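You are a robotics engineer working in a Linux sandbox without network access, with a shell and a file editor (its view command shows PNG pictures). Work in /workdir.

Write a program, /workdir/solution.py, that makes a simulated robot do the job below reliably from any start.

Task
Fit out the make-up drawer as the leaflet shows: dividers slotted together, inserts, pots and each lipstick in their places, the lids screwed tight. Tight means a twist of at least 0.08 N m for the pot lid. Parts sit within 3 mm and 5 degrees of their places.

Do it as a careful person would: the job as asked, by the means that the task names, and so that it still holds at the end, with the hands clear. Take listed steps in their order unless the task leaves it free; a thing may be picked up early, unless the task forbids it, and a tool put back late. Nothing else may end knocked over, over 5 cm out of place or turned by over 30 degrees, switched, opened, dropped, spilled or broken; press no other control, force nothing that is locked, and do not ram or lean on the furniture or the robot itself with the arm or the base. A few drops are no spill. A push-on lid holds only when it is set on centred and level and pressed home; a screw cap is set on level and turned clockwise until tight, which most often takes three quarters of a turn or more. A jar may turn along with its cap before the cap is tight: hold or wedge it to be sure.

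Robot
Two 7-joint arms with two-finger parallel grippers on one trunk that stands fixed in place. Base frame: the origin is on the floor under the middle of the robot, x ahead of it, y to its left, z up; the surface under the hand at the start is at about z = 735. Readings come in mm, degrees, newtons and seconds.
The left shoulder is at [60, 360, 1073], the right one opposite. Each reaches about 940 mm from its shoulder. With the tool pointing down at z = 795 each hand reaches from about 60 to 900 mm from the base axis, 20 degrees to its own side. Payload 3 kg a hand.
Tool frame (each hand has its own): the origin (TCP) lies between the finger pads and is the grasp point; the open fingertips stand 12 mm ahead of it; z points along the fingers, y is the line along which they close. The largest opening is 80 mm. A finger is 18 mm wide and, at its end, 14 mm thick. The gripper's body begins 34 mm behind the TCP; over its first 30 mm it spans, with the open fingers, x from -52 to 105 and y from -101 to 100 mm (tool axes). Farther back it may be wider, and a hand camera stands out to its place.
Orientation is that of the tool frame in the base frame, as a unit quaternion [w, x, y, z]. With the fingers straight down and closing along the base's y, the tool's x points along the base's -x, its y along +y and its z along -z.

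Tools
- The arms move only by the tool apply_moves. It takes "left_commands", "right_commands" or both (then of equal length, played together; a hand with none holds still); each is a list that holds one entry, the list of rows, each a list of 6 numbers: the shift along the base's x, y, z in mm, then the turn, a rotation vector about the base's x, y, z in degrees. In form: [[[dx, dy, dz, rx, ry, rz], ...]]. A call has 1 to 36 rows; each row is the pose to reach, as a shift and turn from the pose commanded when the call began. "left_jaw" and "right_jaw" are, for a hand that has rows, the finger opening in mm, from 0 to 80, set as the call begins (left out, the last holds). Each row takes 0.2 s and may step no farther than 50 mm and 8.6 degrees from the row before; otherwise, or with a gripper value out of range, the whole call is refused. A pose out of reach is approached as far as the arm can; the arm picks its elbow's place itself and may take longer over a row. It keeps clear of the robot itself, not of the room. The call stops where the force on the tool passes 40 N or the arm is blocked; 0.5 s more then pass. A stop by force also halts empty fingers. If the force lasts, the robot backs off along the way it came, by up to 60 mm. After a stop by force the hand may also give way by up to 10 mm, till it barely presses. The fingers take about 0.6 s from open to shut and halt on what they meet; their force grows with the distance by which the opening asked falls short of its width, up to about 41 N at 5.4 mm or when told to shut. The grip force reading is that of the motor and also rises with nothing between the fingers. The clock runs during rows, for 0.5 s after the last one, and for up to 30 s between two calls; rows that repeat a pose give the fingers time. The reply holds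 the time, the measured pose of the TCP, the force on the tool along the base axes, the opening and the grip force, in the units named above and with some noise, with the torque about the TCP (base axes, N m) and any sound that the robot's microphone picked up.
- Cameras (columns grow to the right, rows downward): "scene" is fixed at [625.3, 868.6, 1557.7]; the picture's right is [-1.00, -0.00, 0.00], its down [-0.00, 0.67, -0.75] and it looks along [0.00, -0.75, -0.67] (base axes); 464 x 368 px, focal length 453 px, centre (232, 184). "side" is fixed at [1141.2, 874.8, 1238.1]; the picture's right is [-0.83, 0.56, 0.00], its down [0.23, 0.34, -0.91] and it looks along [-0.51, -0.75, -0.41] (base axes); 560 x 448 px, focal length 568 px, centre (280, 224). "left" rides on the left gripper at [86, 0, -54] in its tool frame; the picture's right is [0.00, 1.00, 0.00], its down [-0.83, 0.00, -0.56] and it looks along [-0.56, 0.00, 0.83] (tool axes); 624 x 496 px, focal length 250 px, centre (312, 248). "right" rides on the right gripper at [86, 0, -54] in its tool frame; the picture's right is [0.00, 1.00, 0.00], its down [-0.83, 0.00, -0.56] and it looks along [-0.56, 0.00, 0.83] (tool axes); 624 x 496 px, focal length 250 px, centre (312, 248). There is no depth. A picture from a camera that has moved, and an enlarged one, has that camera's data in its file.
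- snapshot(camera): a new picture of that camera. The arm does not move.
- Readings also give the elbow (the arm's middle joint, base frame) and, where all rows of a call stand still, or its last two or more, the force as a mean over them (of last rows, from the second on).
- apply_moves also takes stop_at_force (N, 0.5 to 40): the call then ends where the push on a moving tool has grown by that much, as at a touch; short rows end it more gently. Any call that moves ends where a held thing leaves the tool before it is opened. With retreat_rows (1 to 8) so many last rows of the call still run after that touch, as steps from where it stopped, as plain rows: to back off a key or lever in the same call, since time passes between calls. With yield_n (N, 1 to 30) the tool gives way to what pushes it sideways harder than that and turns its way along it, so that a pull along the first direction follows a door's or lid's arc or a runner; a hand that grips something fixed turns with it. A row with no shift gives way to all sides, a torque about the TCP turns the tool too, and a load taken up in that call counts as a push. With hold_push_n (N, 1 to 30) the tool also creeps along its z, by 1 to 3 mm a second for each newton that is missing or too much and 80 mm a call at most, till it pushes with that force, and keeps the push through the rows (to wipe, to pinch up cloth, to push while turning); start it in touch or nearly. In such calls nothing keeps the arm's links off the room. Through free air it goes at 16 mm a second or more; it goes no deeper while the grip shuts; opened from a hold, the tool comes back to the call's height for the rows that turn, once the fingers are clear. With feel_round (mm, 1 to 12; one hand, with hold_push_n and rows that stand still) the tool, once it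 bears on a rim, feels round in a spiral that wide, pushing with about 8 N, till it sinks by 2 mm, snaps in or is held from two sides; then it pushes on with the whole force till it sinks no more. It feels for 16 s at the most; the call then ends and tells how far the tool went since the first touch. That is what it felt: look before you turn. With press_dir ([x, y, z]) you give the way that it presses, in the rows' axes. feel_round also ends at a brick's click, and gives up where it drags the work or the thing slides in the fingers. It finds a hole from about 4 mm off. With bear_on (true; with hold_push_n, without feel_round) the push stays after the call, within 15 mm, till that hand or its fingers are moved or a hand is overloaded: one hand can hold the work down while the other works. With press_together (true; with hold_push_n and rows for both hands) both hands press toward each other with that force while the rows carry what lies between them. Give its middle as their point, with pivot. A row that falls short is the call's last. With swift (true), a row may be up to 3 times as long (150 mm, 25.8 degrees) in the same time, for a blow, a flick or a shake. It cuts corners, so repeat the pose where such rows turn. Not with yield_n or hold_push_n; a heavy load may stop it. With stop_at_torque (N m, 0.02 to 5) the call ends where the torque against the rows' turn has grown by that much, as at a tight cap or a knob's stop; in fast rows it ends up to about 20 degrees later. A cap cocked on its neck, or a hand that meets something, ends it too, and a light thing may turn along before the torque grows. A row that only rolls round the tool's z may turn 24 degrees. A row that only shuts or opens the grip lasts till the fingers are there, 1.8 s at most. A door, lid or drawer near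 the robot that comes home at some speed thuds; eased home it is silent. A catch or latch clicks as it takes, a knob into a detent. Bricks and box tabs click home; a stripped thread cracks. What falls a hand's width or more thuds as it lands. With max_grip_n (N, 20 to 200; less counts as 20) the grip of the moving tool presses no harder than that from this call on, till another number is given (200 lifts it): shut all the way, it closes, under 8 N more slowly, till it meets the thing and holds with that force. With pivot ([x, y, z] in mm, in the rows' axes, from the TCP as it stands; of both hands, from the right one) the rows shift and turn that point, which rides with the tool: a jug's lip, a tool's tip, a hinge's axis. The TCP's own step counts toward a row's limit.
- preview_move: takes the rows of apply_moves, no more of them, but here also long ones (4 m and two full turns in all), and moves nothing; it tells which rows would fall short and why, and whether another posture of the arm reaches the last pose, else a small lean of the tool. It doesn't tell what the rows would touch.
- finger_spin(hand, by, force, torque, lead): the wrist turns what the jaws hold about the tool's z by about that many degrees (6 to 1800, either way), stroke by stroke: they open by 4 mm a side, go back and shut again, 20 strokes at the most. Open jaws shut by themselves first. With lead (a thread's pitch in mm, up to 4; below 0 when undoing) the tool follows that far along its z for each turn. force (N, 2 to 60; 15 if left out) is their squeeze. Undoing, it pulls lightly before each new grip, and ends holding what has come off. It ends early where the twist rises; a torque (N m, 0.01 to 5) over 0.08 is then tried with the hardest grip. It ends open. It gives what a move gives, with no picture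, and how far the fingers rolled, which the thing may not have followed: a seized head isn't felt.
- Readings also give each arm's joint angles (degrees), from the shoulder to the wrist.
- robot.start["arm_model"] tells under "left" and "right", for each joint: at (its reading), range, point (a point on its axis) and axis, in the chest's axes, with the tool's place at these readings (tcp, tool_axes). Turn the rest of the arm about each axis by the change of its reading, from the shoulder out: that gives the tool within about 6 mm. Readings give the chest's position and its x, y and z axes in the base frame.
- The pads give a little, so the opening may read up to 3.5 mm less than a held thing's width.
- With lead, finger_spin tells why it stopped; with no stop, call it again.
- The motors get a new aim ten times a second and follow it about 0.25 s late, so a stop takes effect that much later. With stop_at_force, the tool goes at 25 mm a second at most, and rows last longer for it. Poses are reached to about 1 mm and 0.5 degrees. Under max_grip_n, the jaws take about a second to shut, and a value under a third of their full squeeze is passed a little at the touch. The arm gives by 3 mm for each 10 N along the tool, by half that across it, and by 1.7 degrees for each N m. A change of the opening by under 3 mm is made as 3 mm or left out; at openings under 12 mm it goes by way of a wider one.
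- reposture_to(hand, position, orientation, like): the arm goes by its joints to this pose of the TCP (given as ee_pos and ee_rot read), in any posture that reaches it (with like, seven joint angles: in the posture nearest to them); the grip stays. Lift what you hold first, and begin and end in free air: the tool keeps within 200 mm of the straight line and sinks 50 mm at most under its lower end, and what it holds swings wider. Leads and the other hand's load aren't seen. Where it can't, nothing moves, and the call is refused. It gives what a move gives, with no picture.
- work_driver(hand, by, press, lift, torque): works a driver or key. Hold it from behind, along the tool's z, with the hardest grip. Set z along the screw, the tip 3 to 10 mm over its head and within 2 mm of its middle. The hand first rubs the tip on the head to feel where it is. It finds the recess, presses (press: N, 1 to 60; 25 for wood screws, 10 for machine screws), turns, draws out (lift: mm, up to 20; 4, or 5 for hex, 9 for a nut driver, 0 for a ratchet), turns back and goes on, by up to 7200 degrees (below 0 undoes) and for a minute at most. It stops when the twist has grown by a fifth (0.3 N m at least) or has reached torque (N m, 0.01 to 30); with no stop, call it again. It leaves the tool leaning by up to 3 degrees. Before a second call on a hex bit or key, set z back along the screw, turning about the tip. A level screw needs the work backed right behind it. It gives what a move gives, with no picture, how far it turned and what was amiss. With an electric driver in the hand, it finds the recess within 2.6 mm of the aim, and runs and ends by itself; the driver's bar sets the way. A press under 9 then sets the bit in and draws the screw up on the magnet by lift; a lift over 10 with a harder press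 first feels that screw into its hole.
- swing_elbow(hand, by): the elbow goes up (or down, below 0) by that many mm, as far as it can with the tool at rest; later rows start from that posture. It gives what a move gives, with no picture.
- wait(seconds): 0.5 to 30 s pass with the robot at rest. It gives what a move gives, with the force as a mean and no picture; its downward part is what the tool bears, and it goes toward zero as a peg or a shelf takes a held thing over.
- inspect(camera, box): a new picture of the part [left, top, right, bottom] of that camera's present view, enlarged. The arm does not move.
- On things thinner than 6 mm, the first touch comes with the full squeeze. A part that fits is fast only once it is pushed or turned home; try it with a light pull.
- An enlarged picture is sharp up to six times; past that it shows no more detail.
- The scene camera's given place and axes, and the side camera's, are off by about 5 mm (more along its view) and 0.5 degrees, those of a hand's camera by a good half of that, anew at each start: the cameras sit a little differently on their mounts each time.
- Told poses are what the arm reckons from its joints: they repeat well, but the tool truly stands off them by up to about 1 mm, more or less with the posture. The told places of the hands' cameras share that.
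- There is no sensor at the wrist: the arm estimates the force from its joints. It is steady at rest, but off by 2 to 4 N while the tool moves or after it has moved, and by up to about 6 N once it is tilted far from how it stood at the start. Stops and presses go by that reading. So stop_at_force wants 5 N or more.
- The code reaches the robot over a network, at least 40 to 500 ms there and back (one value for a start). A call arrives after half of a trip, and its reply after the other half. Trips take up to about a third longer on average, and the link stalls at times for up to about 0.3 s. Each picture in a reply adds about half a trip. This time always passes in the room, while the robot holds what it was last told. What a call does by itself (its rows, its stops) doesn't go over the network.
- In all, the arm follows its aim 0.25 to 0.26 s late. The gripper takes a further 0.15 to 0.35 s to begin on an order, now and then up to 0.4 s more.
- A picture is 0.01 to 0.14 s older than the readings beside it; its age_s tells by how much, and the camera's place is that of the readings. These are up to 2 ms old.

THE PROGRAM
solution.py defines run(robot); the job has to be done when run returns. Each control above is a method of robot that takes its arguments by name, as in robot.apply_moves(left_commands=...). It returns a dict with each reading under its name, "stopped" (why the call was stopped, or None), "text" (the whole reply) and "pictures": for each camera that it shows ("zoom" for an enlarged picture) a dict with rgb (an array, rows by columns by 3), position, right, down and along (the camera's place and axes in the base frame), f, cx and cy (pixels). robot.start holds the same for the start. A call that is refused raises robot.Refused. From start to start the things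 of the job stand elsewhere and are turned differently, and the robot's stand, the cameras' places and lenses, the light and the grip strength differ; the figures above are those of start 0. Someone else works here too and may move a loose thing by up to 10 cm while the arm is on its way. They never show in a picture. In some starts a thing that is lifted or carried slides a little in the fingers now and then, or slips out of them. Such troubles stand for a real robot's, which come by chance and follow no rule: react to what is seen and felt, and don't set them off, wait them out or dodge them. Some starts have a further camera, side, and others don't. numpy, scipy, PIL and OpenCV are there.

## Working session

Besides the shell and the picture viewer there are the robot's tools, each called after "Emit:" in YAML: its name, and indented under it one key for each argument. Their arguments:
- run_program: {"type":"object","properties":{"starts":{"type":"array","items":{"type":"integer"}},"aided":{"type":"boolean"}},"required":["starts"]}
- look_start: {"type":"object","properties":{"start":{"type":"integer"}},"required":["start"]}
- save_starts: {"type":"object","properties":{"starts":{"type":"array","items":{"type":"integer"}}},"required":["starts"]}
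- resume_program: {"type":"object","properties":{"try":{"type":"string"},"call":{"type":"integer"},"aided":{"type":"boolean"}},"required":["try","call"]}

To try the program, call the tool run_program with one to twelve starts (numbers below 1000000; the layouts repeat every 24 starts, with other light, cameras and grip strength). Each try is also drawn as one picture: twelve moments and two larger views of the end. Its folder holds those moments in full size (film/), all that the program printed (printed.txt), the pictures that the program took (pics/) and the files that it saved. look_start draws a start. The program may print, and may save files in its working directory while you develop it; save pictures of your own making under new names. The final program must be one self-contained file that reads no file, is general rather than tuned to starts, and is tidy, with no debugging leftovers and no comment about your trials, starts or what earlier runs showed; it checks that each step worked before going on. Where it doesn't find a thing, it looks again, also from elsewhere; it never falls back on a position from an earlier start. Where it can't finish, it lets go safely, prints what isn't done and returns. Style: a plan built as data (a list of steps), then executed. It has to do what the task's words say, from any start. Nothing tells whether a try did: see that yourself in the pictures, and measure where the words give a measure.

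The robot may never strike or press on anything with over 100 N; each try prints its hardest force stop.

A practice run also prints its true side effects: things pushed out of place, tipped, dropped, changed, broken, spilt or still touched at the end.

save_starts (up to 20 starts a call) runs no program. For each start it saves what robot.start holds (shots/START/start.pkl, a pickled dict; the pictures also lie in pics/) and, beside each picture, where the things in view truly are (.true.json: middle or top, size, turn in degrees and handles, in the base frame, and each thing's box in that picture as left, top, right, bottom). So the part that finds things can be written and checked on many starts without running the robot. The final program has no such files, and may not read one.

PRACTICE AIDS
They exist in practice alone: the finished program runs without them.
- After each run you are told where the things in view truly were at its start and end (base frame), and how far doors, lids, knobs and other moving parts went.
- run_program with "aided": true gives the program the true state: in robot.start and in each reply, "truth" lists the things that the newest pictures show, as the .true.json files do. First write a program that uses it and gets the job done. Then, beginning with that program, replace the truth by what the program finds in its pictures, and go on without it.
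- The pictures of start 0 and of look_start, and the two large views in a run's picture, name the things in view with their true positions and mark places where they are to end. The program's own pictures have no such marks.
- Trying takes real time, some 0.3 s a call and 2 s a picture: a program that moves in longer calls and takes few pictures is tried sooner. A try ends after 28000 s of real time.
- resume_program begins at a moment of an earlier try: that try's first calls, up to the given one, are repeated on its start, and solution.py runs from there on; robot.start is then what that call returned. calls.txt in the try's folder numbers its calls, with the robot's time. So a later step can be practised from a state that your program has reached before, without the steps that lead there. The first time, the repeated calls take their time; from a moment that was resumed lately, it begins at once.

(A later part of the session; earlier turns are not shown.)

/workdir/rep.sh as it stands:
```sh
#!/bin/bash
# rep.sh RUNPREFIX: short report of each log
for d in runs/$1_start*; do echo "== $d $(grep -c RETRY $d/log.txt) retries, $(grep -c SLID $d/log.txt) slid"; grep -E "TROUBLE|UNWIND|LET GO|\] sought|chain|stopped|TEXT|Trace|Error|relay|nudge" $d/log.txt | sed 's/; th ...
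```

Emit:
run_program:
  starts: [50,47,53,54,55,56,57,58]

```text
start 50: the program ran to its end; ended at 1978 s after 1113 calls; force stops 0; side effects: none; picture: runs/062_start50/film.png
truly, at the start (base frame, mm): make-up drawer middle [559.0, -492.0, 769.0], turned -176.0 degrees; long divider middle [901.0, -555.0, 759.0], turned -100.0 degrees; long divider middle [867.0, -549.0, 759.0], turned -100.0 degrees; short divider middle [832.0, -543.0, 759.0], turned -100.0 degrees; short divider middle [798.0, -536.0, 759.0], turned -100.0 degrees; short divider middle [763.0, -530.0, 759.0], turned -100.0 degrees; lipstick stand middle [324.0, -757.0, 755.0], turned 103.0 degrees; ring pad middle [329.0, -494.0, 755.0], turned 82.0 degrees; pin caddy middle [345.0, -379.0, 754.0], turned -167.0 degrees; red lipstick middle [486.0, -302.0, 760.0], turned -73.0 degrees; orange lipstick middle [564.0, -292.0, 760.0], turned 84.0 degrees; black lipstick middle [344.0, -616.0, 760.0], turned 115.0 degrees; blue lipstick middle [204.0, -254.0, 760.0], turned -83.0 degrees; square pot middle [255.0, -318.0, 753.0], turned 122.0 degrees; square pot middle [264.0, -411.0, 753.0], turned 174.0 degrees; square pot middle [236.0, -486.0, 753.0], turned 179.0 degrees
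truly, at the end (base frame, mm): make-up drawer middle [562.0, -492.0, 769.0], turned -175.0 degrees; long divider middle [562.0, -482.0, 755.0], turned 5.0 degrees; long divider middle [567.0, -545.0, 755.0], turned 5.0 degrees; short divider middle [501.0, -519.0, 755.0], turned -85.0 degrees; short divider middle [627.0, -508.0, 755.0], turned -85.0 degrees; short divider middle [564.0, -513.0, 755.0], turned -85.0 degrees; lipstick stand middle [600.0, -575.0, 761.0], turned -175.0 degrees; ring pad middle [532.0, -515.0, 761.0], turned 4.0 degrees; pin caddy middle [590.0, -448.0, 760.0], turned -85.0 degrees; red lipstick middle [613.0, -560.0, 772.0], turned -85.0 degrees; orange lipstick middle [586.0, -562.0, 772.0], turned 95.0 degrees; black lipstick middle [615.0, -588.0, 778.0], turned 94.0 degrees; blue lipstick middle [588.0, -590.0, 778.0], turned -85.0 degrees; square pot middle [464.0, -457.0, 759.0], turned 93.0 degrees; square pot middle [654.0, -442.0, 759.0], turned 92.0 degrees; square pot middle [474.0, -585.0, 759.0], turned -87.0 degrees
left [] calls 1113 pics 329 time 1488 cpu 181 MB 371

start 47: the program ran to its end; ended at 2019 s after 1180 calls; force stops 0; side effects: none; picture: runs/062_start47/film.png
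truly, at the start (base frame, mm): make-up drawer middle [673.0, 134.0, 769.0], turned -132.0 degrees; long divider middle [872.0, 413.0, 759.0], turned -49.0 degrees; long divider middle [846.0, 389.0, 759.0], turned -49.0 degrees; short divider middle [820.0, 366.0, 759.0], turned -49.0 degrees; short divider middle [794.0, 343.0, 759.0], turned -49.0 degrees; short divider middle [767.0, 320.0, 759.0], turned -49.0 degrees; lipstick stand middle [593.0, -97.0, 755.0], turned 142.0 degrees; ring pad middle [511.0, -60.0, 755.0], turned -120.0 degrees; pin caddy middle [464.0, 43.0, 754.0], turned -41.0 degrees; red lipstick middle [481.0, 253.0, 760.0], turned -48.0 degrees; orange lipstick middle [365.0, 83.0, 760.0], turned 76.0 degrees; black lipstick middle [561.0, 255.0, 760.0], turned -20.0 degrees; blue lipstick middle [333.0, 111.0, 760.0], turned 63.0 degrees; square pot middle [336.0, 29.0, 753.0], turned -133.0 degrees; square pot middle [363.0, -60.0, 753.0], turned 28.0 degrees; square pot middle [437.0, -123.0, 753.0], turned 175.0 degrees
truly, at the end (base frame, mm): make-up drawer middle [676.0, 135.0, 769.0], turned -131.0 degrees; long divider middle [669.0, 142.0, 755.0], turned -131.0 degrees; long divider middle [716.0, 99.0, 755.0], turned -131.0 degrees; short divider middle [735.0, 168.0, 755.0], turned -42.0 degrees; short divider middle [651.0, 73.0, 755.0], turned -42.0 degrees; short divider middle [692.0, 120.0, 755.0], turned -41.0 degrees; lipstick stand middle [761.0, 102.0, 761.0], turned -133.0 degrees; ring pad middle [671.0, 97.0, 761.0], turned -132.0 degrees; pin caddy middle [664.0, 186.0, 760.0], turned 49.0 degrees; red lipstick middle [760.0, 121.0, 772.0], turned -43.0 degrees; orange lipstick middle [741.0, 101.0, 772.0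], turned 138.0 degrees; black lipstick middle [780.0, 103.0, 778.0], turned -42.0 degrees; blue lipstick middle [762.0, 83.0, 778.0], turned 48.0 degrees; square pot middle [708.0, 235.0, 759.0], turned -133.0 degrees; square pot middle [677.0, 7.0, 759.0], turned 45.0 degrees; square pot middle [803.0, 151.0, 759.0], turned -133.0 degrees
back left pot: something slipped out of the left hand
front right pot: something slipped out of the right hand
left [] calls 1180 pics 348 time 1584 cpu 203 MB 399

start 53: the program ran to its end; ended at 2523 s after 1250 calls; force stops 0; side effects: none; picture: runs/062_start53/film.png
truly, at the start (base frame, mm): make-up drawer middle [671.0, -9.0, 769.0], turned -135.0 degrees; long divider middle [915.0, 269.0, 759.0], turned -54.0 degrees; long divider middle [887.0, 249.0, 759.0], turned -54.0 degrees; short divider middle [858.0, 228.0, 759.0], turned -54.0 degrees; short divider middle [830.0, 207.0, 759.0], turned -54.0 degrees; short divider middle [802.0, 186.0, 759.0], turned -54.0 degrees; lipstick stand middle [598.0, -229.0, 755.0], turned 144.0 degrees; ring pad middle [474.0, -221.0, 755.0], turned 23.0 degrees; pin caddy middle [477.0, -96.0, 754.0], turned 150.0 degrees; red lipstick middle [391.0, -98.0, 760.0], turned 14.0 degrees; orange lipstick middle [436.0, -140.0, 760.0], turned 119.0 degrees; black lipstick middle [359.0, -69.0, 760.0], turned -145.0 degrees; blue lipstick middle [423.0, -45.0, 760.0], turned 123.0 degrees; square pot middle [305.0, -89.0, 753.0], turned -43.0 degrees; square pot middle [367.0, -165.0, 753.0], turned 32.0 degrees; square pot middle [538.0, -286.0, 753.0], turned -38.0 degrees
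truly, at the end (base frame, mm): make-up drawer middle [674.0, -3.0, 769.0], turned -137.0 degrees; long divider middle [667.0, 5.0, 755.0], turned -137.0 degrees; long divider middle [711.0, -41.0, 755.0], turned 43.0 degrees; short divider middle [643.0, -62.0, 755.0], turned -47.0 degrees; short divider middle [688.0, -18.0, 755.0], turned -47.0 degrees; short divider middle [735.0, 26.0, 755.0], turned -47.0 degrees; lipstick stand middle [754.0, -43.0, 761.0], turned -138.0 degrees; ring pad middle [666.0, -40.0, 761.0], turned 43.0 degrees; pin caddy middle [666.0, 50.0, 760.0], turned -137.0 degrees; red lipstick middle [755.0, -24.0, 772.0], turned 41.0 degrees; orange lipstick middle [735.0, -42.0, 772.0], turned 133.0 degrees; black lipstick middle [774.0, -44.0, 778.0], turned -137.0 degrees; blue lipstick middle [753.0, -61.0, 778.0], turned 132.0 degrees; square pot middle [574.0, -38.0, 759.0], turned -50.0 degrees; square pot middle [714.0, 93.0, 759.0], turned 43.0 degrees; square pot middle [801.0, 2.0, 759.0], turned -48.0 degrees
middle short divider: the short divider has slid in the fingers
ring pad: not where it was: ring pad
left [] calls 1250 pics 365 time 1805 cpu 213 MB 387

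start 54: the program ran to its end; ended at 2002 s after 1085 calls; force stops 0; side effects: none; picture: runs/062_start54/film.png
truly, at the start (base frame, mm): make-up drawer middle [623.0, 460.0, 769.0], turned -84.0 degrees; long divider middle [613.0, 801.0, 759.0], turned -7.0 degrees; long divider middle [609.0, 766.0, 759.0], turned -7.0 degrees; short divider middle [605.0, 731.0, 759.0], turned -7.0 degrees; short divider middle [600.0, 696.0, 759.0], turned -7.0 degrees; short divider middle [596.0, 662.0, 759.0], turned -7.0 degrees; lipstick stand middle [690.0, 246.0, 755.0], turned -90.0 degrees; ring pad middle [615.0, 233.0, 755.0], turned -86.0 degrees; pin caddy middle [504.0, 232.0, 754.0], turned -82.0 degrees; red lipstick middle [401.0, 189.0, 760.0], turned 63.0 degrees; orange lipstick middle [445.0, 254.0, 760.0], turned -158.0 degrees; black lipstick middle [438.0, 158.0, 760.0], turned 79.0 degrees; blue lipstick middle [418.0, 384.0, 760.0], turned 73.0 degrees; square pot middle [377.0, 121.0, 753.0], turned 174.0 degrees; square pot middle [515.0, 141.0, 753.0], turned 70.0 degrees; square pot middle [766.0, 200.0, 753.0], turned -164.0 degrees
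truly, at the end (base frame, mm): make-up drawer middle [625.0, 464.0, 769.0], turned -85.0 degrees; long divider middle [678.0, 469.0, 755.0], turned -85.0 degrees; long divider middle [615.0, 463.0, 755.0], turned -85.0 degrees; short divider middle [653.0, 403.0, 755.0], turned 5.0 degrees; short divider middle [647.0, 466.0, 755.0], turned 5.0 degrees; short divider middle [641.0, 530.0, 755.0], turned 5.0 degrees; lipstick stand middle [707.0, 503.0, 761.0], turned -85.0 degrees; ring pad middle [650.0, 434.0, 761.0], turned -85.0 degrees; pin caddy middle [580.0, 491.0, 760.0], turned -84.0 degrees; red lipstick middle [692.0, 515.0, 772.0], turned 96.0 degrees; orange lipstick middle [694.0, 488.0, 772.0], turned -176.0 degrees; black lipstick middle [719.0, 517.0, 778.0], turned 94.0 degrees; blue lipstick middle [721.0, 491.0, 778.0], turned 95.0 degrees; square pot middle [591.0, 363.0, 759.0], turned -177.0 degrees; square pot middle [719.0, 376.0, 759.0], turned 94.0 degrees; square pot middle [574.0, 555.0, 759.0], turned -175.0 degrees
left [] calls 1085 pics 326 time 1505 cpu 180 MB 361

start 55: the program ran to its end; ended at 2383 s after 1215 calls; force stops 0; side effects: none; picture: runs/062_start55/film.png
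truly, at the start (base frame, mm): make-up drawer middle [692.0, 17.0, 769.0], turned -134.0 degrees; long divider middle [858.0, 346.0, 759.0], turned -31.0 degrees; long divider middle [841.0, 316.0, 759.0], turned -31.0 degrees; short divider middle [823.0, 285.0, 759.0], turned -31.0 degrees; short divider middle [805.0, 255.0, 759.0], turned -31.0 degrees; short divider middle [787.0, 225.0, 759.0], turned -31.0 degrees; lipstick stand middle [651.0, -242.0, 755.0], turned -38.0 degrees; ring pad middle [534.0, -104.0, 755.0], turned -133.0 degrees; pin caddy middle [467.0, -49.0, 754.0], turned -135.0 degrees; red lipstick middle [455.0, 42.0, 760.0], turned 161.0 degrees; orange lipstick middle [649.0, 202.0, 760.0], turned -96.0 degrees; black lipstick middle [294.0, -87.0, 760.0], turned -59.0 degrees; blue lipstick middle [410.0, 0.0, 760.0], turned 84.0 degrees; square pot middle [352.0, -44.0, 753.0], turned -103.0 degrees; square pot middle [409.0, -118.0, 753.0], turned 177.0 degrees; square pot middle [664.0, -344.0, 753.0], turned 140.0 degrees
truly, at the end (base frame, mm): make-up drawer middle [700.0, 33.0, 769.0], turned -137.0 degrees; long divider middle [693.0, 41.0, 755.0], turned -137.0 degrees; long divider middle [736.0, -6.0, 755.0], turned 43.0 degrees; short divider middle [762.0, 60.0, 755.0], turned -48.0 degrees; short divider middle [668.0, -26.0, 755.0], turned -48.0 degrees; short divider middle [715.0, 17.0, 755.0], turned -48.0 degrees; lipstick stand middle [780.0, -9.0, 761.0], turned -138.0 degrees; ring pad middle [691.0, -5.0, 761.0], turned -137.0 degrees; pin caddy middle [694.0, 86.0, 760.0], turned -47.0 degrees; red lipstick middle [780.0, 9.0, 772.0], turned 132.0 degrees; orange lipstick middle [759.0, -8.0, 772.0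], turned -138.0 degrees; black lipstick middle [798.0, -10.0, 778.0], turned -48.0 degrees; blue lipstick middle [779.0, -28.0, 778.0], turned 42.0 degrees; square pot middle [688.0, -95.0, 759.0], turned -138.0 degrees; square pot middle [742.0, 129.0, 759.0], turned -138.0 degrees; square pot middle [600.0, -1.0, 759.0], turned 132.0 degrees
front left lid: the drawer has moved
left [] calls 1215 pics 352 time 1754 cpu 195 MB 380

start 56: the program ran to its end; ended at 2043 s after 1225 calls; force stops 2, the hardest at 40 N; side effects: none; picture: runs/062_start56/film.png
truly, at the start (base frame, mm): make-up drawer middle [671.0, 61.0, 769.0], turned -135.0 degrees; long divider middle [944.0, 258.0, 759.0], turned -57.0 degrees; long divider middle [914.0, 239.0, 759.0], turned -57.0 degrees; short divider middle [885.0, 220.0, 759.0], turned -57.0 degrees; short divider middle [855.0, 200.0, 759.0], turned -57.0 degrees; short divider middle [826.0, 181.0, 759.0], turned -57.0 degrees; lipstick stand middle [663.0, -223.0, 755.0], turned 69.0 degrees; ring pad middle [397.0, -117.0, 755.0], turned -58.0 degrees; pin caddy middle [529.0, -111.0, 754.0], turned -171.0 degrees; red lipstick middle [330.0, 38.0, 760.0], turned -164.0 degrees; orange lipstick middle [436.0, -3.0, 760.0], turned -135.0 degrees; black lipstick middle [493.0, -19.0, 760.0], turned 68.0 degrees; blue lipstick middle [405.0, 66.0, 760.0], turned -18.0 degrees; square pot middle [307.0, -38.0, 753.0], turned -166.0 degrees; square pot middle [522.0, -229.0, 753.0], turned 37.0 degrees; square pot middle [441.0, -193.0, 753.0], turned -124.0 degrees
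truly, at the end (base frame, mm): make-up drawer middle [682.0, 69.0, 769.0], turned -137.0 degrees; long divider middle [675.0, 77.0, 755.0], turned -137.0 degrees; long divider middle [719.0, 30.0, 755.0], turned 43.0 degrees; short divider middle [651.0, 10.0, 755.0], turned -47.0 degrees; short divider middle [697.0, 53.0, 755.0], turned -47.0 degrees; short divider middle [744.0, 97.0, 755.0], turned -47.0 degrees; lipstick stand middle [764.0, 27.0, 761.0], turned -137.0 degrees; ring pad middle [674.0, 31.0, 761.0], turned 43.0 degrees; pin caddy middle [676.0, 120.0, 760.0], turned 133.0 degrees; red lipstick middle [764.0, 47.0, 772.0], turned -135.0 degrees; orange lipstick middle [744.0, 28.0, 772.0], turned -136.0 degrees; black lipstick middle [783.0, 27.0, 778.0], turned 135.0 degrees; blue lipstick middle [763.0, 8.0, 778.0], turned -46.0 degrees; square pot middle [809.0, 72.0, 759.0], turned -138.0 degrees; square pot middle [723.0, 165.0, 759.0], turned 41.0 degrees; square pot middle [671.0, -59.0, 759.0], turned -138.0 degrees
pin caddy: not where it was: pin caddy
lipstick stand: something slipped out of the right hand
left [] calls 1225 pics 351 time 1592 cpu 209 MB 401

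start 57: the program ran to its end; ended at 2190 s after 1141 calls; force stops 0; side effects: none; picture: runs/062_start57/film.png
truly, at the start (base frame, mm): make-up drawer middle [657.0, 39.0, 769.0], turned -135.0 degrees; long divider middle [909.0, 283.0, 759.0], turned -32.0 degrees; long divider middle [891.0, 253.0, 759.0], turned -32.0 degrees; short divider middle [873.0, 223.0, 759.0], turned -32.0 degrees; short divider middle [854.0, 193.0, 759.0], turned -32.0 degrees; short divider middle [836.0, 164.0, 759.0], turned -32.0 degrees; lipstick stand middle [591.0, -173.0, 755.0], turned -135.0 degrees; ring pad middle [509.0, -92.0, 755.0], turned -124.0 degrees; pin caddy middle [444.0, -41.0, 754.0], turned 56.0 degrees; red lipstick middle [379.0, 16.0, 760.0], turned -147.0 degrees; orange lipstick middle [641.0, 253.0, 760.0], turned 169.0 degrees; black lipstick middle [515.0, -186.0, 760.0], turned 98.0 degrees; blue lipstick middle [604.0, 299.0, 760.0], turned 44.0 degrees; square pot middle [346.0, -73.0, 753.0], turned 26.0 degrees; square pot middle [405.0, -131.0, 753.0], turned 122.0 degrees; square pot middle [648.0, -304.0, 753.0], turned -97.0 degrees
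truly, at the end (base frame, mm): make-up drawer middle [670.0, 45.0, 769.0], turned -136.0 degrees; long divider middle [663.0, 52.0, 755.0], turned -136.0 degrees; long divider middle [708.0, 7.0, 755.0], turned -136.0 degrees; short divider middle [640.0, -15.0, 755.0], turned -46.0 degrees; short divider middle [685.0, 29.0, 755.0], turned -45.0 degrees; short divider middle [731.0, 74.0, 755.0], turned -46.0 degrees; lipstick stand middle [753.0, 6.0, 761.0], turned -136.0 degrees; ring pad middle [662.0, 7.0, 761.0], turned -136.0 degrees; pin caddy middle [661.0, 97.0, 760.0], turned 135.0 degrees; red lipstick middle [754.0, 25.0, 772.0], turned -136.0 degrees; orange lipstick middle [733.0, 7.0, 772.0], turned 134.0 degrees; black lipstick middle [772.0, 5.0, 778.0], turned 134.0 degrees; blue lipstick middle [752.0, -13.0, 778.0], turned 44.0 degrees; square pot middle [798.0, 51.0, 759.0], turned 43.0 degrees; square pot middle [661.0, -83.0, 759.0], turned 132.0 degrees; square pot middle [572.0, 8.0, 759.0], turned -47.0 degrees
left [] calls 1141 pics 336 time 1630 cpu 191 MB 368

start 58: the program ran to its end; ended at 1973 s after 1216 calls; force stops 0; side effects: none; picture: runs/062_start58/film.png
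truly, at the start (base frame, mm): make-up drawer middle [687.0, 43.0, 769.0], turned -139.0 degrees; long divider middle [864.0, 377.0, 759.0], turned -50.0 degrees; long divider middle [837.0, 354.0, 759.0], turned -50.0 degrees; short divider middle [810.0, 332.0, 759.0], turned -50.0 degrees; short divider middle [783.0, 309.0, 759.0], turned -50.0 degrees; short divider middle [756.0, 287.0, 759.0], turned -50.0 degrees; lipstick stand middle [597.0, -172.0, 755.0], turned 104.0 degrees; ring pad middle [529.0, -110.0, 755.0], turned -135.0 degrees; pin caddy middle [464.0, -63.0, 754.0], turned -140.0 degrees; red lipstick middle [263.0, -30.0, 760.0], turned 166.0 degrees; orange lipstick middle [646.0, -247.0, 760.0], turned -139.0 degrees; black lipstick middle [406.0, 115.0, 760.0], turned 172.0 degrees; blue lipstick middle [674.0, -281.0, 760.0], turned -126.0 degrees; square pot middle [335.0, -41.0, 753.0], turned -129.0 degrees; square pot middle [408.0, -122.0, 753.0], turned -136.0 degrees; square pot middle [469.0, -222.0, 753.0], turned -53.0 degrees
truly, at the end (base frame, mm): make-up drawer middle [682.0, 47.0, 769.0], turned -138.0 degrees; long divider middle [676.0, 55.0, 755.0], turned -138.0 degrees; long divider middle [718.0, 7.0, 755.0], turned 42.0 degrees; short divider middle [650.0, -12.0, 755.0], turned -48.0 degrees; short divider middle [697.0, 31.0, 755.0], turned -48.0 degrees; short divider middle [744.0, 74.0, 755.0], turned -48.0 degrees; lipstick stand middle [763.0, 5.0, 761.0], turned -138.0 degrees; ring pad middle [673.0, 10.0, 761.0], turned -138.0 degrees; pin caddy middle [676.0, 99.0, 760.0], turned -138.0 degrees; red lipstick middle [764.0, 25.0, 772.0], turned -138.0 degrees; orange lipstick middle [745.0, 7.0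, 772.0], turned -138.0 degrees; black lipstick middle [783.0, 4.0, 778.0], turned -138.0 degrees; blue lipstick middle [763.0, -13.0, 778.0], turned -137.0 degrees; square pot middle [725.0, 142.0, 759.0], turned -50.0 degrees; square pot middle [668.0, -81.0, 759.0], turned -141.0 degrees; square pot middle [810.0, 49.0, 759.0], turned -50.0 degrees
left [] calls 1216 pics 354 time 1597 cpu 206 MB 376
```

```bash
cd /workdir; ./rep.sh 062 170 14; for s in 50 47 53 54 55 56 57 58; do echo "-- $s"; grep FINAL runs/062_start$s/log.txt | sed 's/^[^ ]* FINAL //' | awk '{print}' | python3 -c "
import sys,re
m=[0,0,0]; worst=''
for l in sys.stdin:
    a=re.search(r'\[([^\]]*)\]',l); v=[float(x) for x in a.group(1).split()]
    d=(v[0]**2+v[1]**2)**.5
    if d>m[0]: m[0]=d; worst=l.split('[')[0]
    if 'lid' not in l: m[1]=max(m[1],abs(v[2]))
print(round(m[0],2),worst,m[1])"; done
```

```text
== runs/062_start47 0 retries, 2 slid
[437/154]    stopped: stopped in row 5 (left hand): the held thing left the tool
[437/154] TROUBLE back left pot something slipped out of the left hand
[441/154] LET GO pot [555.01 -34.42  83.49]
[455/158] sought pot 0.89 715 tilt 0 lean 0 [-47.51 -18.99  18.  ] in drawer [250.75 -19.89  18.  ]
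[549/194]    stopped: stopped in row 5 (right hand): the held thing left the tool
[549/194] TROUBLE front right pot something slipped out of the right hand
[553/194] LET GO pot [629.27 -55.93  83.8 ]
[568/198] sought pot 0.87 684 tilt 0 lean 0 [ 11.74 -45.81  18.  ] in drawer [199.2  109.26  18.37]
== runs/062_start50 0 retries, 0 slid
== runs/062_start53 0 retries, 0 slid
[204/58] TROUBLE middle short divider the short divider has slid in the fingers
[324/96] TROUBLE ring pad not where it was: ring pad
[339/100] sought ring pad 0.69 960 tilt 0 lean 0 [54.87 30.84 20.6 ] in drawer [229.16   8.83  20.44]
== runs/062_start54 0 retries, 0 slid
== runs/062_start55 0 retries, 2 slid
[974/296] TROUBLE front left lid the drawer has moved
== runs/062_start56 0 retries, 0 slid
[251/75] TROUBLE pin caddy not where it was: pin caddy
[265/79] sought pin caddy 0.66 935 tilt 0 lean 0 [-59.29  20.51  18.7 ] in drawer [249.69 -55.01  18.06]
[326/102]    stopped: stopped in row 4 (right hand): the held thing left the tool
[326/102] TROUBLE lipstick stand something slipped out of the right hand
[330/102] LET GO lipstick stand [ 664.65 -222.57   83.7 ]
[345/106] sought lipstick stand 0.9 1148 tilt 0 lean 0 [36.91 33.85 19.85] in drawer [155.59 176.89  19.11]
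[737/238]    stopped: stopped in row 4 (left hand): the force on the tool passed its limit at 40 N 
[747/240]    stopped: stopped in row 4 (left hand): the force on the tool passed its limit at 40 N 
== runs/062_start57 2 retries, 1 slid
== runs/062_start58 0 retries, 4 slid
-- 50
1.83 right short divider  2.25
-- 47
1.73 pin caddy  3.34
-- 53
1.55 pin caddy  2.84
-- 54
1.73 front right pot  3.14
-- 55
2.26 lipstick stand  3.8
-- 56
2.13 pin caddy  2.48
-- 57
1.88 pin caddy  2.93
-- 58
1.76 pin caddy  4.02
```

```bash
cd /workdir; awk -F'[][/]' '$2>=690 && $2<=790' runs/062_start56/log.txt | cut -c1-260; echo; awk -F'[][/]' '$2>=170 && $2<=260' runs/062_start53/log.txt | cut -c1-220; echo;  awk -F'[][/]' '$2>=940 && $2<=990' runs/062_start55/log.txt | cut -c1-220; grep -n "RETRY" -B6 runs/062_start57/log.txt | cut -c1-200
```

```text
[694/229] host drawer [-0.4   0.32 -0.55  0.06 -0.05 -0.07] 0.87 418
[695/230] pot [ 0.16 -0.44  0.74 -0.06  0.04 -5.92] 0.94 108
[697/230] height 912. 25.41
[699/230] rub left 14 -152. 10 off [ 1.72 -0.09] [-1.3  3.4 11.9]
[705/231] host drawer [-1.55  0.8  -0.44  0.1  -0.02 -0.04] 0.88 434
[706/232] pot [ 0.1  -0.14  0.47 -0.1   0.02 -5.15] 0.93 124
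[708/232] height 1064. 25.59
[709/232] == mark s19
[709/232] #### STEP 19 back left lid tighten cpu 155 MB 382 932
[713/233] host drawer [-0.14 -0.04 -0.55  0.09 -0.02  0.03] 0.94 461
[714/234] pot [-0.08  0.4   0.54 -0.09  0.01 -5.25] 0.91 138
[718/234] rub left 7 -22 24 off [ 2.55 -1.01] [ 3.  -1.6 23.8]
[723/235] host drawer [-0.01  0.32 -0.65  0.09  0.02 -0.04] 0.94 461
[724/236] pot [-0.26 -0.48  0.58 -0.09 -0.02 -5.28] 0.9 135
[728/236] rub left 7 -22 24 off [1.99 0.1 ] [-5.7 -0.3 23.5]
[733/237] host drawer [-0.37  0.11 -0.72  0.09  0.    0.01] 0.93 465
[734/238] pot [-0.29 -0.97  0.61 -0.09 -0.01 -4.42] 0.91 139
[737/238]    stopped: stopped in row 4 (left hand): the force on the tool passed its limit at 40 N (the readings are from after the stop); the commanded pose is now the measured one
[738/238] rub left 7 -22 24 off [ 2.34 -1.44] [-0.9  0.1 24.3]
[743/239] host drawer [-0.23  0.27 -0.49  0.08  0.01 -0.07] 0.93 467
[744/240] pot [-0.69 -0.98  0.47 -0.08 -0.02 -4.28] 0.92 133
[747/240]    stopped: stopped in row 4 (left hand): the force on the tool passed its limit at 40 N (the readings are from after the stop); the commanded pose is now the measured one
[748/240] rub left 7 -22 24 off [ 2.66 -1.73] [ 2.1  0.1 23.6]
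[749/240] == mark s20
[749/240] #### STEP 20 back left lid centre cpu 158 MB 382 983
[753/241] host drawer [-0.07 -0.45 -1.02  0.12  0.06  0.02] 0.92 413
[754/242] pot [ 0.23 -0.49  0.81 -0.11 -0.07 -6.13] 0.93 121
[758/242] rub left 14 6.13 6 off [-0.11 -0.19] [-2.8 -1.2  6.5]
[763/243] host drawer [ 0.34  0.2  -0.41  0.07 -0.01  0.08] 0.94 481
[764/244] pot [ 0.22  0.02  0.42 -0.07  0.01 -3.5 ] 0.91 145
[768/244] rub left 7 3.5 6 off [-0.35 -0.18] [-3.3 -1.1  5.6]
[773/245] host drawer [-0.03  0.05 -0.55  0.12 -0.02 -0.02] 0.94 465
[774/246] pot [ 0.36 -1.24  0.43 -0.12  0.02 -0.38] 0.84 139
[774/246] == mark s21
[774/246] #### STEP 21 back right lid fit_in cpu 160 MB 382 1008
[775/246] way lid left cost 1.14 at [ 0.   5.  14.8] pitch 0 stretch [396, 655] 49. 43. 0.
[778/246] elbow left [  43.9   90.1 1255. ] [ 144.1  209.8 1350.9]
[780/247] relook lid [0.11 0.14 0.   0.   0.   0.  ] 0.97 73
[781/248]   watch []
[783/249] relook lid [ 0.1   0.08 -0.    0.    0.    0.  ] 0.99 72
[784/249] grip lid [-0.16  0.15 -0.6  -0.08 -0.24  0.  ]
[790/250] host drawer [-0.17 -0.09 -0.27  0.28  0.31  0.29] 0.91 547

[172/49] host drawer [ 0.66 -0.37  0.13  0.05  0.14  0.14] 0.79 1258
[175/49] rim 0.03 [ 1.8 -0.6  1.7]
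[178/51] load  [-0.   -0.13  0.07  0.    0.02  0.09] 0.95 0.65 202 3.6
[178/51] host drawer [ 0.12 -0.24  0.08 -0.01  0.   -0.  ] 0.83 1632
[178/51] groove [ 0.    0.28  0.    0.    0.   -0.08] 1. 116
[178/51] miss [ 0.38 -8.01  2.94  0.07 -0.04  0.04] [-0.05 -0.05 -0.25] 2
[179/51] miss [-0.34  0.14  0.45  0.03 -0.09  0.11] [-0.1   0.24  0.29] 3
[180/51] down 0.55 [ 0.38 -0.43  0.55  0.03 -0.09  0.11] [ 0.5 -0.2  2.4]
[184/52] host drawer [-0.18  0.26  0.36  0.04  0.03  0.02] 0.84 1201
[186/52] pressed -0.69
[189/54] host drawer [ 0.22  0.28  0.49 -0.13 -0.02 -0.04] 0.83 2067
[189/54] check short divider [-0.    0.11  0.29 -0.    0.02  0.09] 1. 128
[189/54] == mark s4
[189/54] #### STEP 4 middle short divider fit_in cpu 51 MB 340 306
[190/54] way short divider left cost 2.01 at [-12.    0.   23.3] pitch 0 stretch [680, 643] 13. 13 15.
[192/55] host rack [-0.28 -0.01  0.55  0.03  0.21  0.12] 0.87 773
[192/55] relook short divider [-1.31 -0.11  0.   -0.   -0.    0.15] 0.85 165
[193/56]   watch []
[195/57] host rack [ 0.29  0.03  0.85 -0.03  0.06 -0.01] 0.87 646
[195/57] relook short divider [-0.04 -0.08  0.   -0.   -0.    0.  ] 0.84 154
[196/57] grip short divider [-0.32  0.29 -0.82  0.19  0.35 -0.34]
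[201/58] host drawer [-0.11  0.05  0.3   0.04 -0.07 -0.05] 0.8 1464
[204/58] TROUBLE middle short divider the short divider has slid in the fingers
[209/59] host rack [-0.1   0.04  0.51  0.14  0.04 -0.08] 0.9 563
[212/59] rim 0.52 [1.9 0.  0.5]
[215/61] load  [ 0.   -0.08  0.03 -0.    0.05  0.07] 0.87 0.59 191 3.6
[215/61] host rack [-0.09  0.07  0.43  0.2   0.29  0.28] 0.94 743
[215/61] miss [-0.56  5.2   3.34 -0.11 -0.12 -0.38] [-0.45  0.15  0.1 ] 2
[216/61] miss [-0.39  0.15  0.27 -0.09 -0.09  0.38] [-0.21  0.2   0.17] 3
[217/61] miss [-0.24  0.01  0.1  -0.17 -0.23 -0.35] [-0.16  0.23  0.04] 4
[218/61] miss [-0.23  0.18  0.19  0.4   0.28  0.27] [-0.1   0.01  0.2 ] 5
[219/61] miss [-0.15 -0.67 -0.3  -0.17 -0.23  0.01] [-0.43 -0.33 -0.29] 6
[220/61] down -0.5 [ 0.16  0.25 -0.5  -0.17 -0.23  0.01] [1.6 2.1 0.4]
[223/61] #### STEP 4 middle short divider fit_in cpu 53 MB 340 346
[227/62] host drawer [-1.21 -3.05 -0.04 -0.15  0.03  0.13] 0.73 1620
[229/62] way short divider left cost 2.62 at [-12.    0.   23.3] pitch 0 stretch [672, 641] 13. 13 15.
[231/63] host rack [ 0.41  0.09  0.22  0.07  0.14 -0.13] 0.87 775
[231/63] relook short divider [ 1.43  0.05  0.   -0.   -0.    0.02] 0.94 169
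[232/64]   watch []
[234/65] host rack [-0.1  -0.27  0.24  0.07  0.11  0.04] 0.88 616
[234/65] relook short divider [ 0.15  0.05  0.   -0.   -0.   -0.04] 0.86 132
[235/65] grip short divider [ 0.11  0.55  0.67 -0.01  0.03  0.07]
[240/66] host drawer [ 1.24  1.51  0.28 -0.02 -0.09 -0.19] 0.76 1372
[243/66] rim -0.23 [2.1 1.9 0.5]
[246/68] load  [-0.   -0.1  -0.01 -0.    0.05  0.08] 0.99 0.7 190 3.6
[246/68] host drawer [-0.15  0.22  0.36 -0.08 -0.04  0.02] 0.87 1944
[246/68] groove [ 0.   -0.15 -0.   -0.   -0.    0.04] 1. 58
[246/68] miss [-0.19 -7.48  2.9  -0.02 -0.12 -0.05] [-0.15  0.   -0.2 ] 2
[247/68] miss [-0.16 -0.08  0.33  0.1  -0.07  0.01] [-0.13 -0.    0.23] 3
[248/68] down 0.23 [ 0.05  0.24  0.23  0.1  -0.07  0.01] [ 0.6 -0.5  1.6]
[252/69] host drawer [ 0.31 -0.15  0.53 -0.11 -0.02 -0.03] 0.82 1421
[254/69] pressed -0.63
[257/71] host drawer [-0.12  0.15  0.64 -0.11  0.02  0.02] 0.81 2480
[257/71] check short divider [-0.   -0.01  0.31  0.    0.02 -0.05] 0.98 132
[257/71] == mark s5
[257/71] #### STEP 5 right short divider fit_in cpu 57 MB 340 388
[258/71] way short divider left cost 2.52 at [-12.46   0.    24.31] pitch 7 stretch [669, 607] 13. 13 15.
[260/72] host rack [-0.    0.3   0.52  0.05  0.19 -0.03] 0.83 675
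[260/72] relook short divider [-0.03 -0.07  0.   -0.   -0.   -0.08] 0.9 169

[940/289] host drawer [-0.03  0.01 -0.02 -0.08  0.09  0.  ] 0.86 606
[941/290] pot [-0.7  -0.36 -0.14  0.08 -0.09 -0.99] 0.97 153
[943/290] height 280 28.52
[945/290] rub left 0 -280 10 off [ 0.88 -0.33] [-1.5  2.8 10.7]
[951/291] host drawer [ 0.04  0.24 -0.17 -0.1   0.08 -0.04] 0.86 600
[952/292] pot [-0.02  0.11 -0.    0.1  -0.08 -1.98] 0.97 152
[954/292] height 560 26.82
[956/292] rub left 0 -280 10 off [0.24 0.11] [-2.9  1.9  9.3]
[962/293] host drawer [-2.83  0.65  0.5  -0.15 -0.11 -0.88] 0.84 606
[963/294] pot [-0.81  0.7  -0.42  0.15  0.11 -4.54] 0.95 143
[965/294] height 840 25.84
[967/294] rub left 0 -280 10 off [-0.46 -0.63] [-3.7  0.2 10. ]
[973/295] host drawer [ 0.43 -1.55  0.91  0.02 -0.07 -1.34] 0.39 593
[974/296] host sought [-8.14 -2.38 -0.49  0.15  0.11 -2.1 ] 0.74 619
[974/296] TROUBLE front left lid the drawer has moved
[975/296] #### STEP 26 front left lid screw_down cpu 168 MB 349 1421
[978/297] host drawer [-0.03  0.17 -0.02 -0.03  0.17  0.11] 0.64 1410
[981/298] host drawer [ 0.63  0.13  0.31 -0.11 -0.03  0.11] 0.87 587
[982/299] pot [-2.27  1.56 -0.28  0.11  0.04 -2.41] 0.95 146
[984/299] height 0 25.91
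[986/299] rub left 0 -280 10 off [-0.26 -1.04] [-2.1  1.   9.1]
440-[847/263] load  [-0.95 -0.08  0.89 -0.01  0.48  0.06] 0.99 0.65 84 38.1
441-[847/263] host pot [-1.17  1.25 -0.17 -0.04 -0.05  0.37] 1. 80
442-[851/265] load  [-0.94 -0.09  0.86 -0.04  0.26  0.07] 0.98 0.59 102 38.1
443-[851/265] host pot [-0.03 -0.01  0.12 -0.   -0.   -0.19] 1. 36
444-[851/265] miss [-0.32 -0.18 -0.24 -0.22  0.05 -0.12] [-0.44 -0.17 -0.2 ] 6
445-[852/265] down 5.13 [ 0.27  0.02  5.13 -0.06  0.37  0.07] [-1.8 -0.3  0.1]
446:[852/265] RETRY
--
448-[855/267] host pot [-0.04  0.07  0.15 -0.   -0.    0.06] 1. 48
449-[855/267] miss [-0.54 -0.62  3.02  0.06 -0.27 -0.22] [-0.26 -0.37  0.03] 2
450-[858/269] load  [-0.87 -0.17  0.87 -0.    0.51 -0.24] 0.97 0.59 100 38.1
451-[858/269] host pot [-0.08 -0.2   0.   -0.   -0.01  0.16] 1. 31
452-[858/269] miss [-0.43  0.54  0.17  0.04 -0.26 -0.37] [-0.42  0.22  0.13] 3
453-[859/269] down 5.46 [-0.31 -0.41  5.46  0.09 -0.25 -0.46] [-2.1  0.3 -0.9]
454:[859/269] RETRY
```

```bash
cd /workdir; sed -n '725,750p' runs/062_start56/calls.txt | cut -c1-330; grep FINAL runs/062_start58/log.txt | cut -c1-120
```

```text
725 1202.2 s apply_moves
726 1204.3 s apply_moves
727 1206.1 s apply_moves
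728 1207.7 s apply_moves
729 1209.3 s apply_moves
730 1210.5 s apply_moves
731 1212.3 s apply_moves
732 1213.5 s apply_moves
733 1213.6 s snapshot
734 1214.4 s inspect
735 1216.3 s apply_moves
736 1218.0 s apply_moves
737 1219.3 s apply_moves
738 1220.9 s apply_moves
739 1222.5 s apply_moves
740 1223.7 s apply_moves
741 1225.5 s apply_moves
742 1226.7 s apply_moves
743 1226.8 s snapshot
744 1227.6 s inspect
745 1229.4 s apply_moves
746 1231.1 s apply_moves
747 1232.4 s apply_moves
748 1234.1 s apply_moves
749 1235.7 s apply_moves
750 1237.0 s apply_moves
[1215/354] FINAL back long divider [ 0.3  -0.3   0.18] 0.91 306 [ 0.18 -0.54 -0.44]
[1215/354] FINAL front long divider [-0.05  0.53 -0.01] 0.97 300 [0.18 0.12 0.14]
[1215/354] FINAL left short divider [-0.11  0.07  0.04] 0.92 131 [0.48 0.39 0.05]
[1215/354] FINAL middle short divider [-0.81 -0.06  0.43] 0.86 230 [ 0.87  0.03 -0.16]
[1215/354] FINAL right short divider [-0.3   0.38  0.01] 0.87 245 [ 0.68  0.05 -0.08]
[1215/354] FINAL pin caddy [-1.76  0.03  0.21] 0.73 695 [ 1.16  0.24 -0.38]
[1215/354] FINAL ring pad [-0.54 -0.72 -0.19] 0.62 739 [0.22 1.23 0.69]
[1215/354] FINAL lipstick stand [-0.35 -0.06 -0.17] 0.84 434 [ 0.2  -0.14 -0.64]
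[1215/354] FINAL red lipstick [-0.5  -0.12 -4.02] 0.71 227 [ 0.36  0.27 -0.54]
[1215/354] FINAL orange lipstick [ 0.57 -0.13 -1.46] 0.72 234 [ 0.53  0.47 -0.29]
[1215/354] FINAL black lipstick [-0.27  0.08 -2.03] 0.57 185 [-0.78  0.52  0.33]
[1215/354] FINAL blue lipstick [0.36 0.59 0.39] 0.65 196 [-0.7  -0.57 -0.21]
[1215/354] FINAL back left pot [ 0.38  0.54 -1.99] 0.92 154 [ 0.71  0.53 -0.46]
[1215/354] FINAL back right pot [ 0.03 -0.38 -2.44] 0.77 236 [ 0.33 -0.   -0.5 ]
[1215/354] FINAL front left pot [-0.3   0.99 -1.46] 0.96 240 [ 0.84 -0.2  -0.19]
[1215/354] FINAL front right pot [-1.22  0.01 -0.96] 0.74 297 [ 1.16  0.07 -0.36]
[1215/354] FINAL back left lid [ 0.32 -0.24 -0.  ] 0.72 205 [ 1.3  -0.48  0.02]
[1215/354] FINAL back right lid [-0.35 -0.32 -0.  ] 0.62 209 [ 1.   -0.33  0.39]
[1215/354] FINAL front left lid [-0.16 -0.43  0.  ] 0.72 214 [ 1.24 -0.75 -0.22]
[1215/354] FINAL front right lid [ 0.21 -0.03  0.  ] 0.6 204 [ 1.96  0.31 -0.18]
```

```bash
cd /workdir; ls runs/062_start56; cat runs/062_start56/printed.txt
```

```text
calls.txt
film
film.png
log.txt
pics
printed.txt
rec.pkl
solution.py
pin caddy: not where it was: pin caddy
lipstick stand: something slipped out of the right hand
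left [] calls 1225 pics 351 time 1592 cpu 209 MB 401
```

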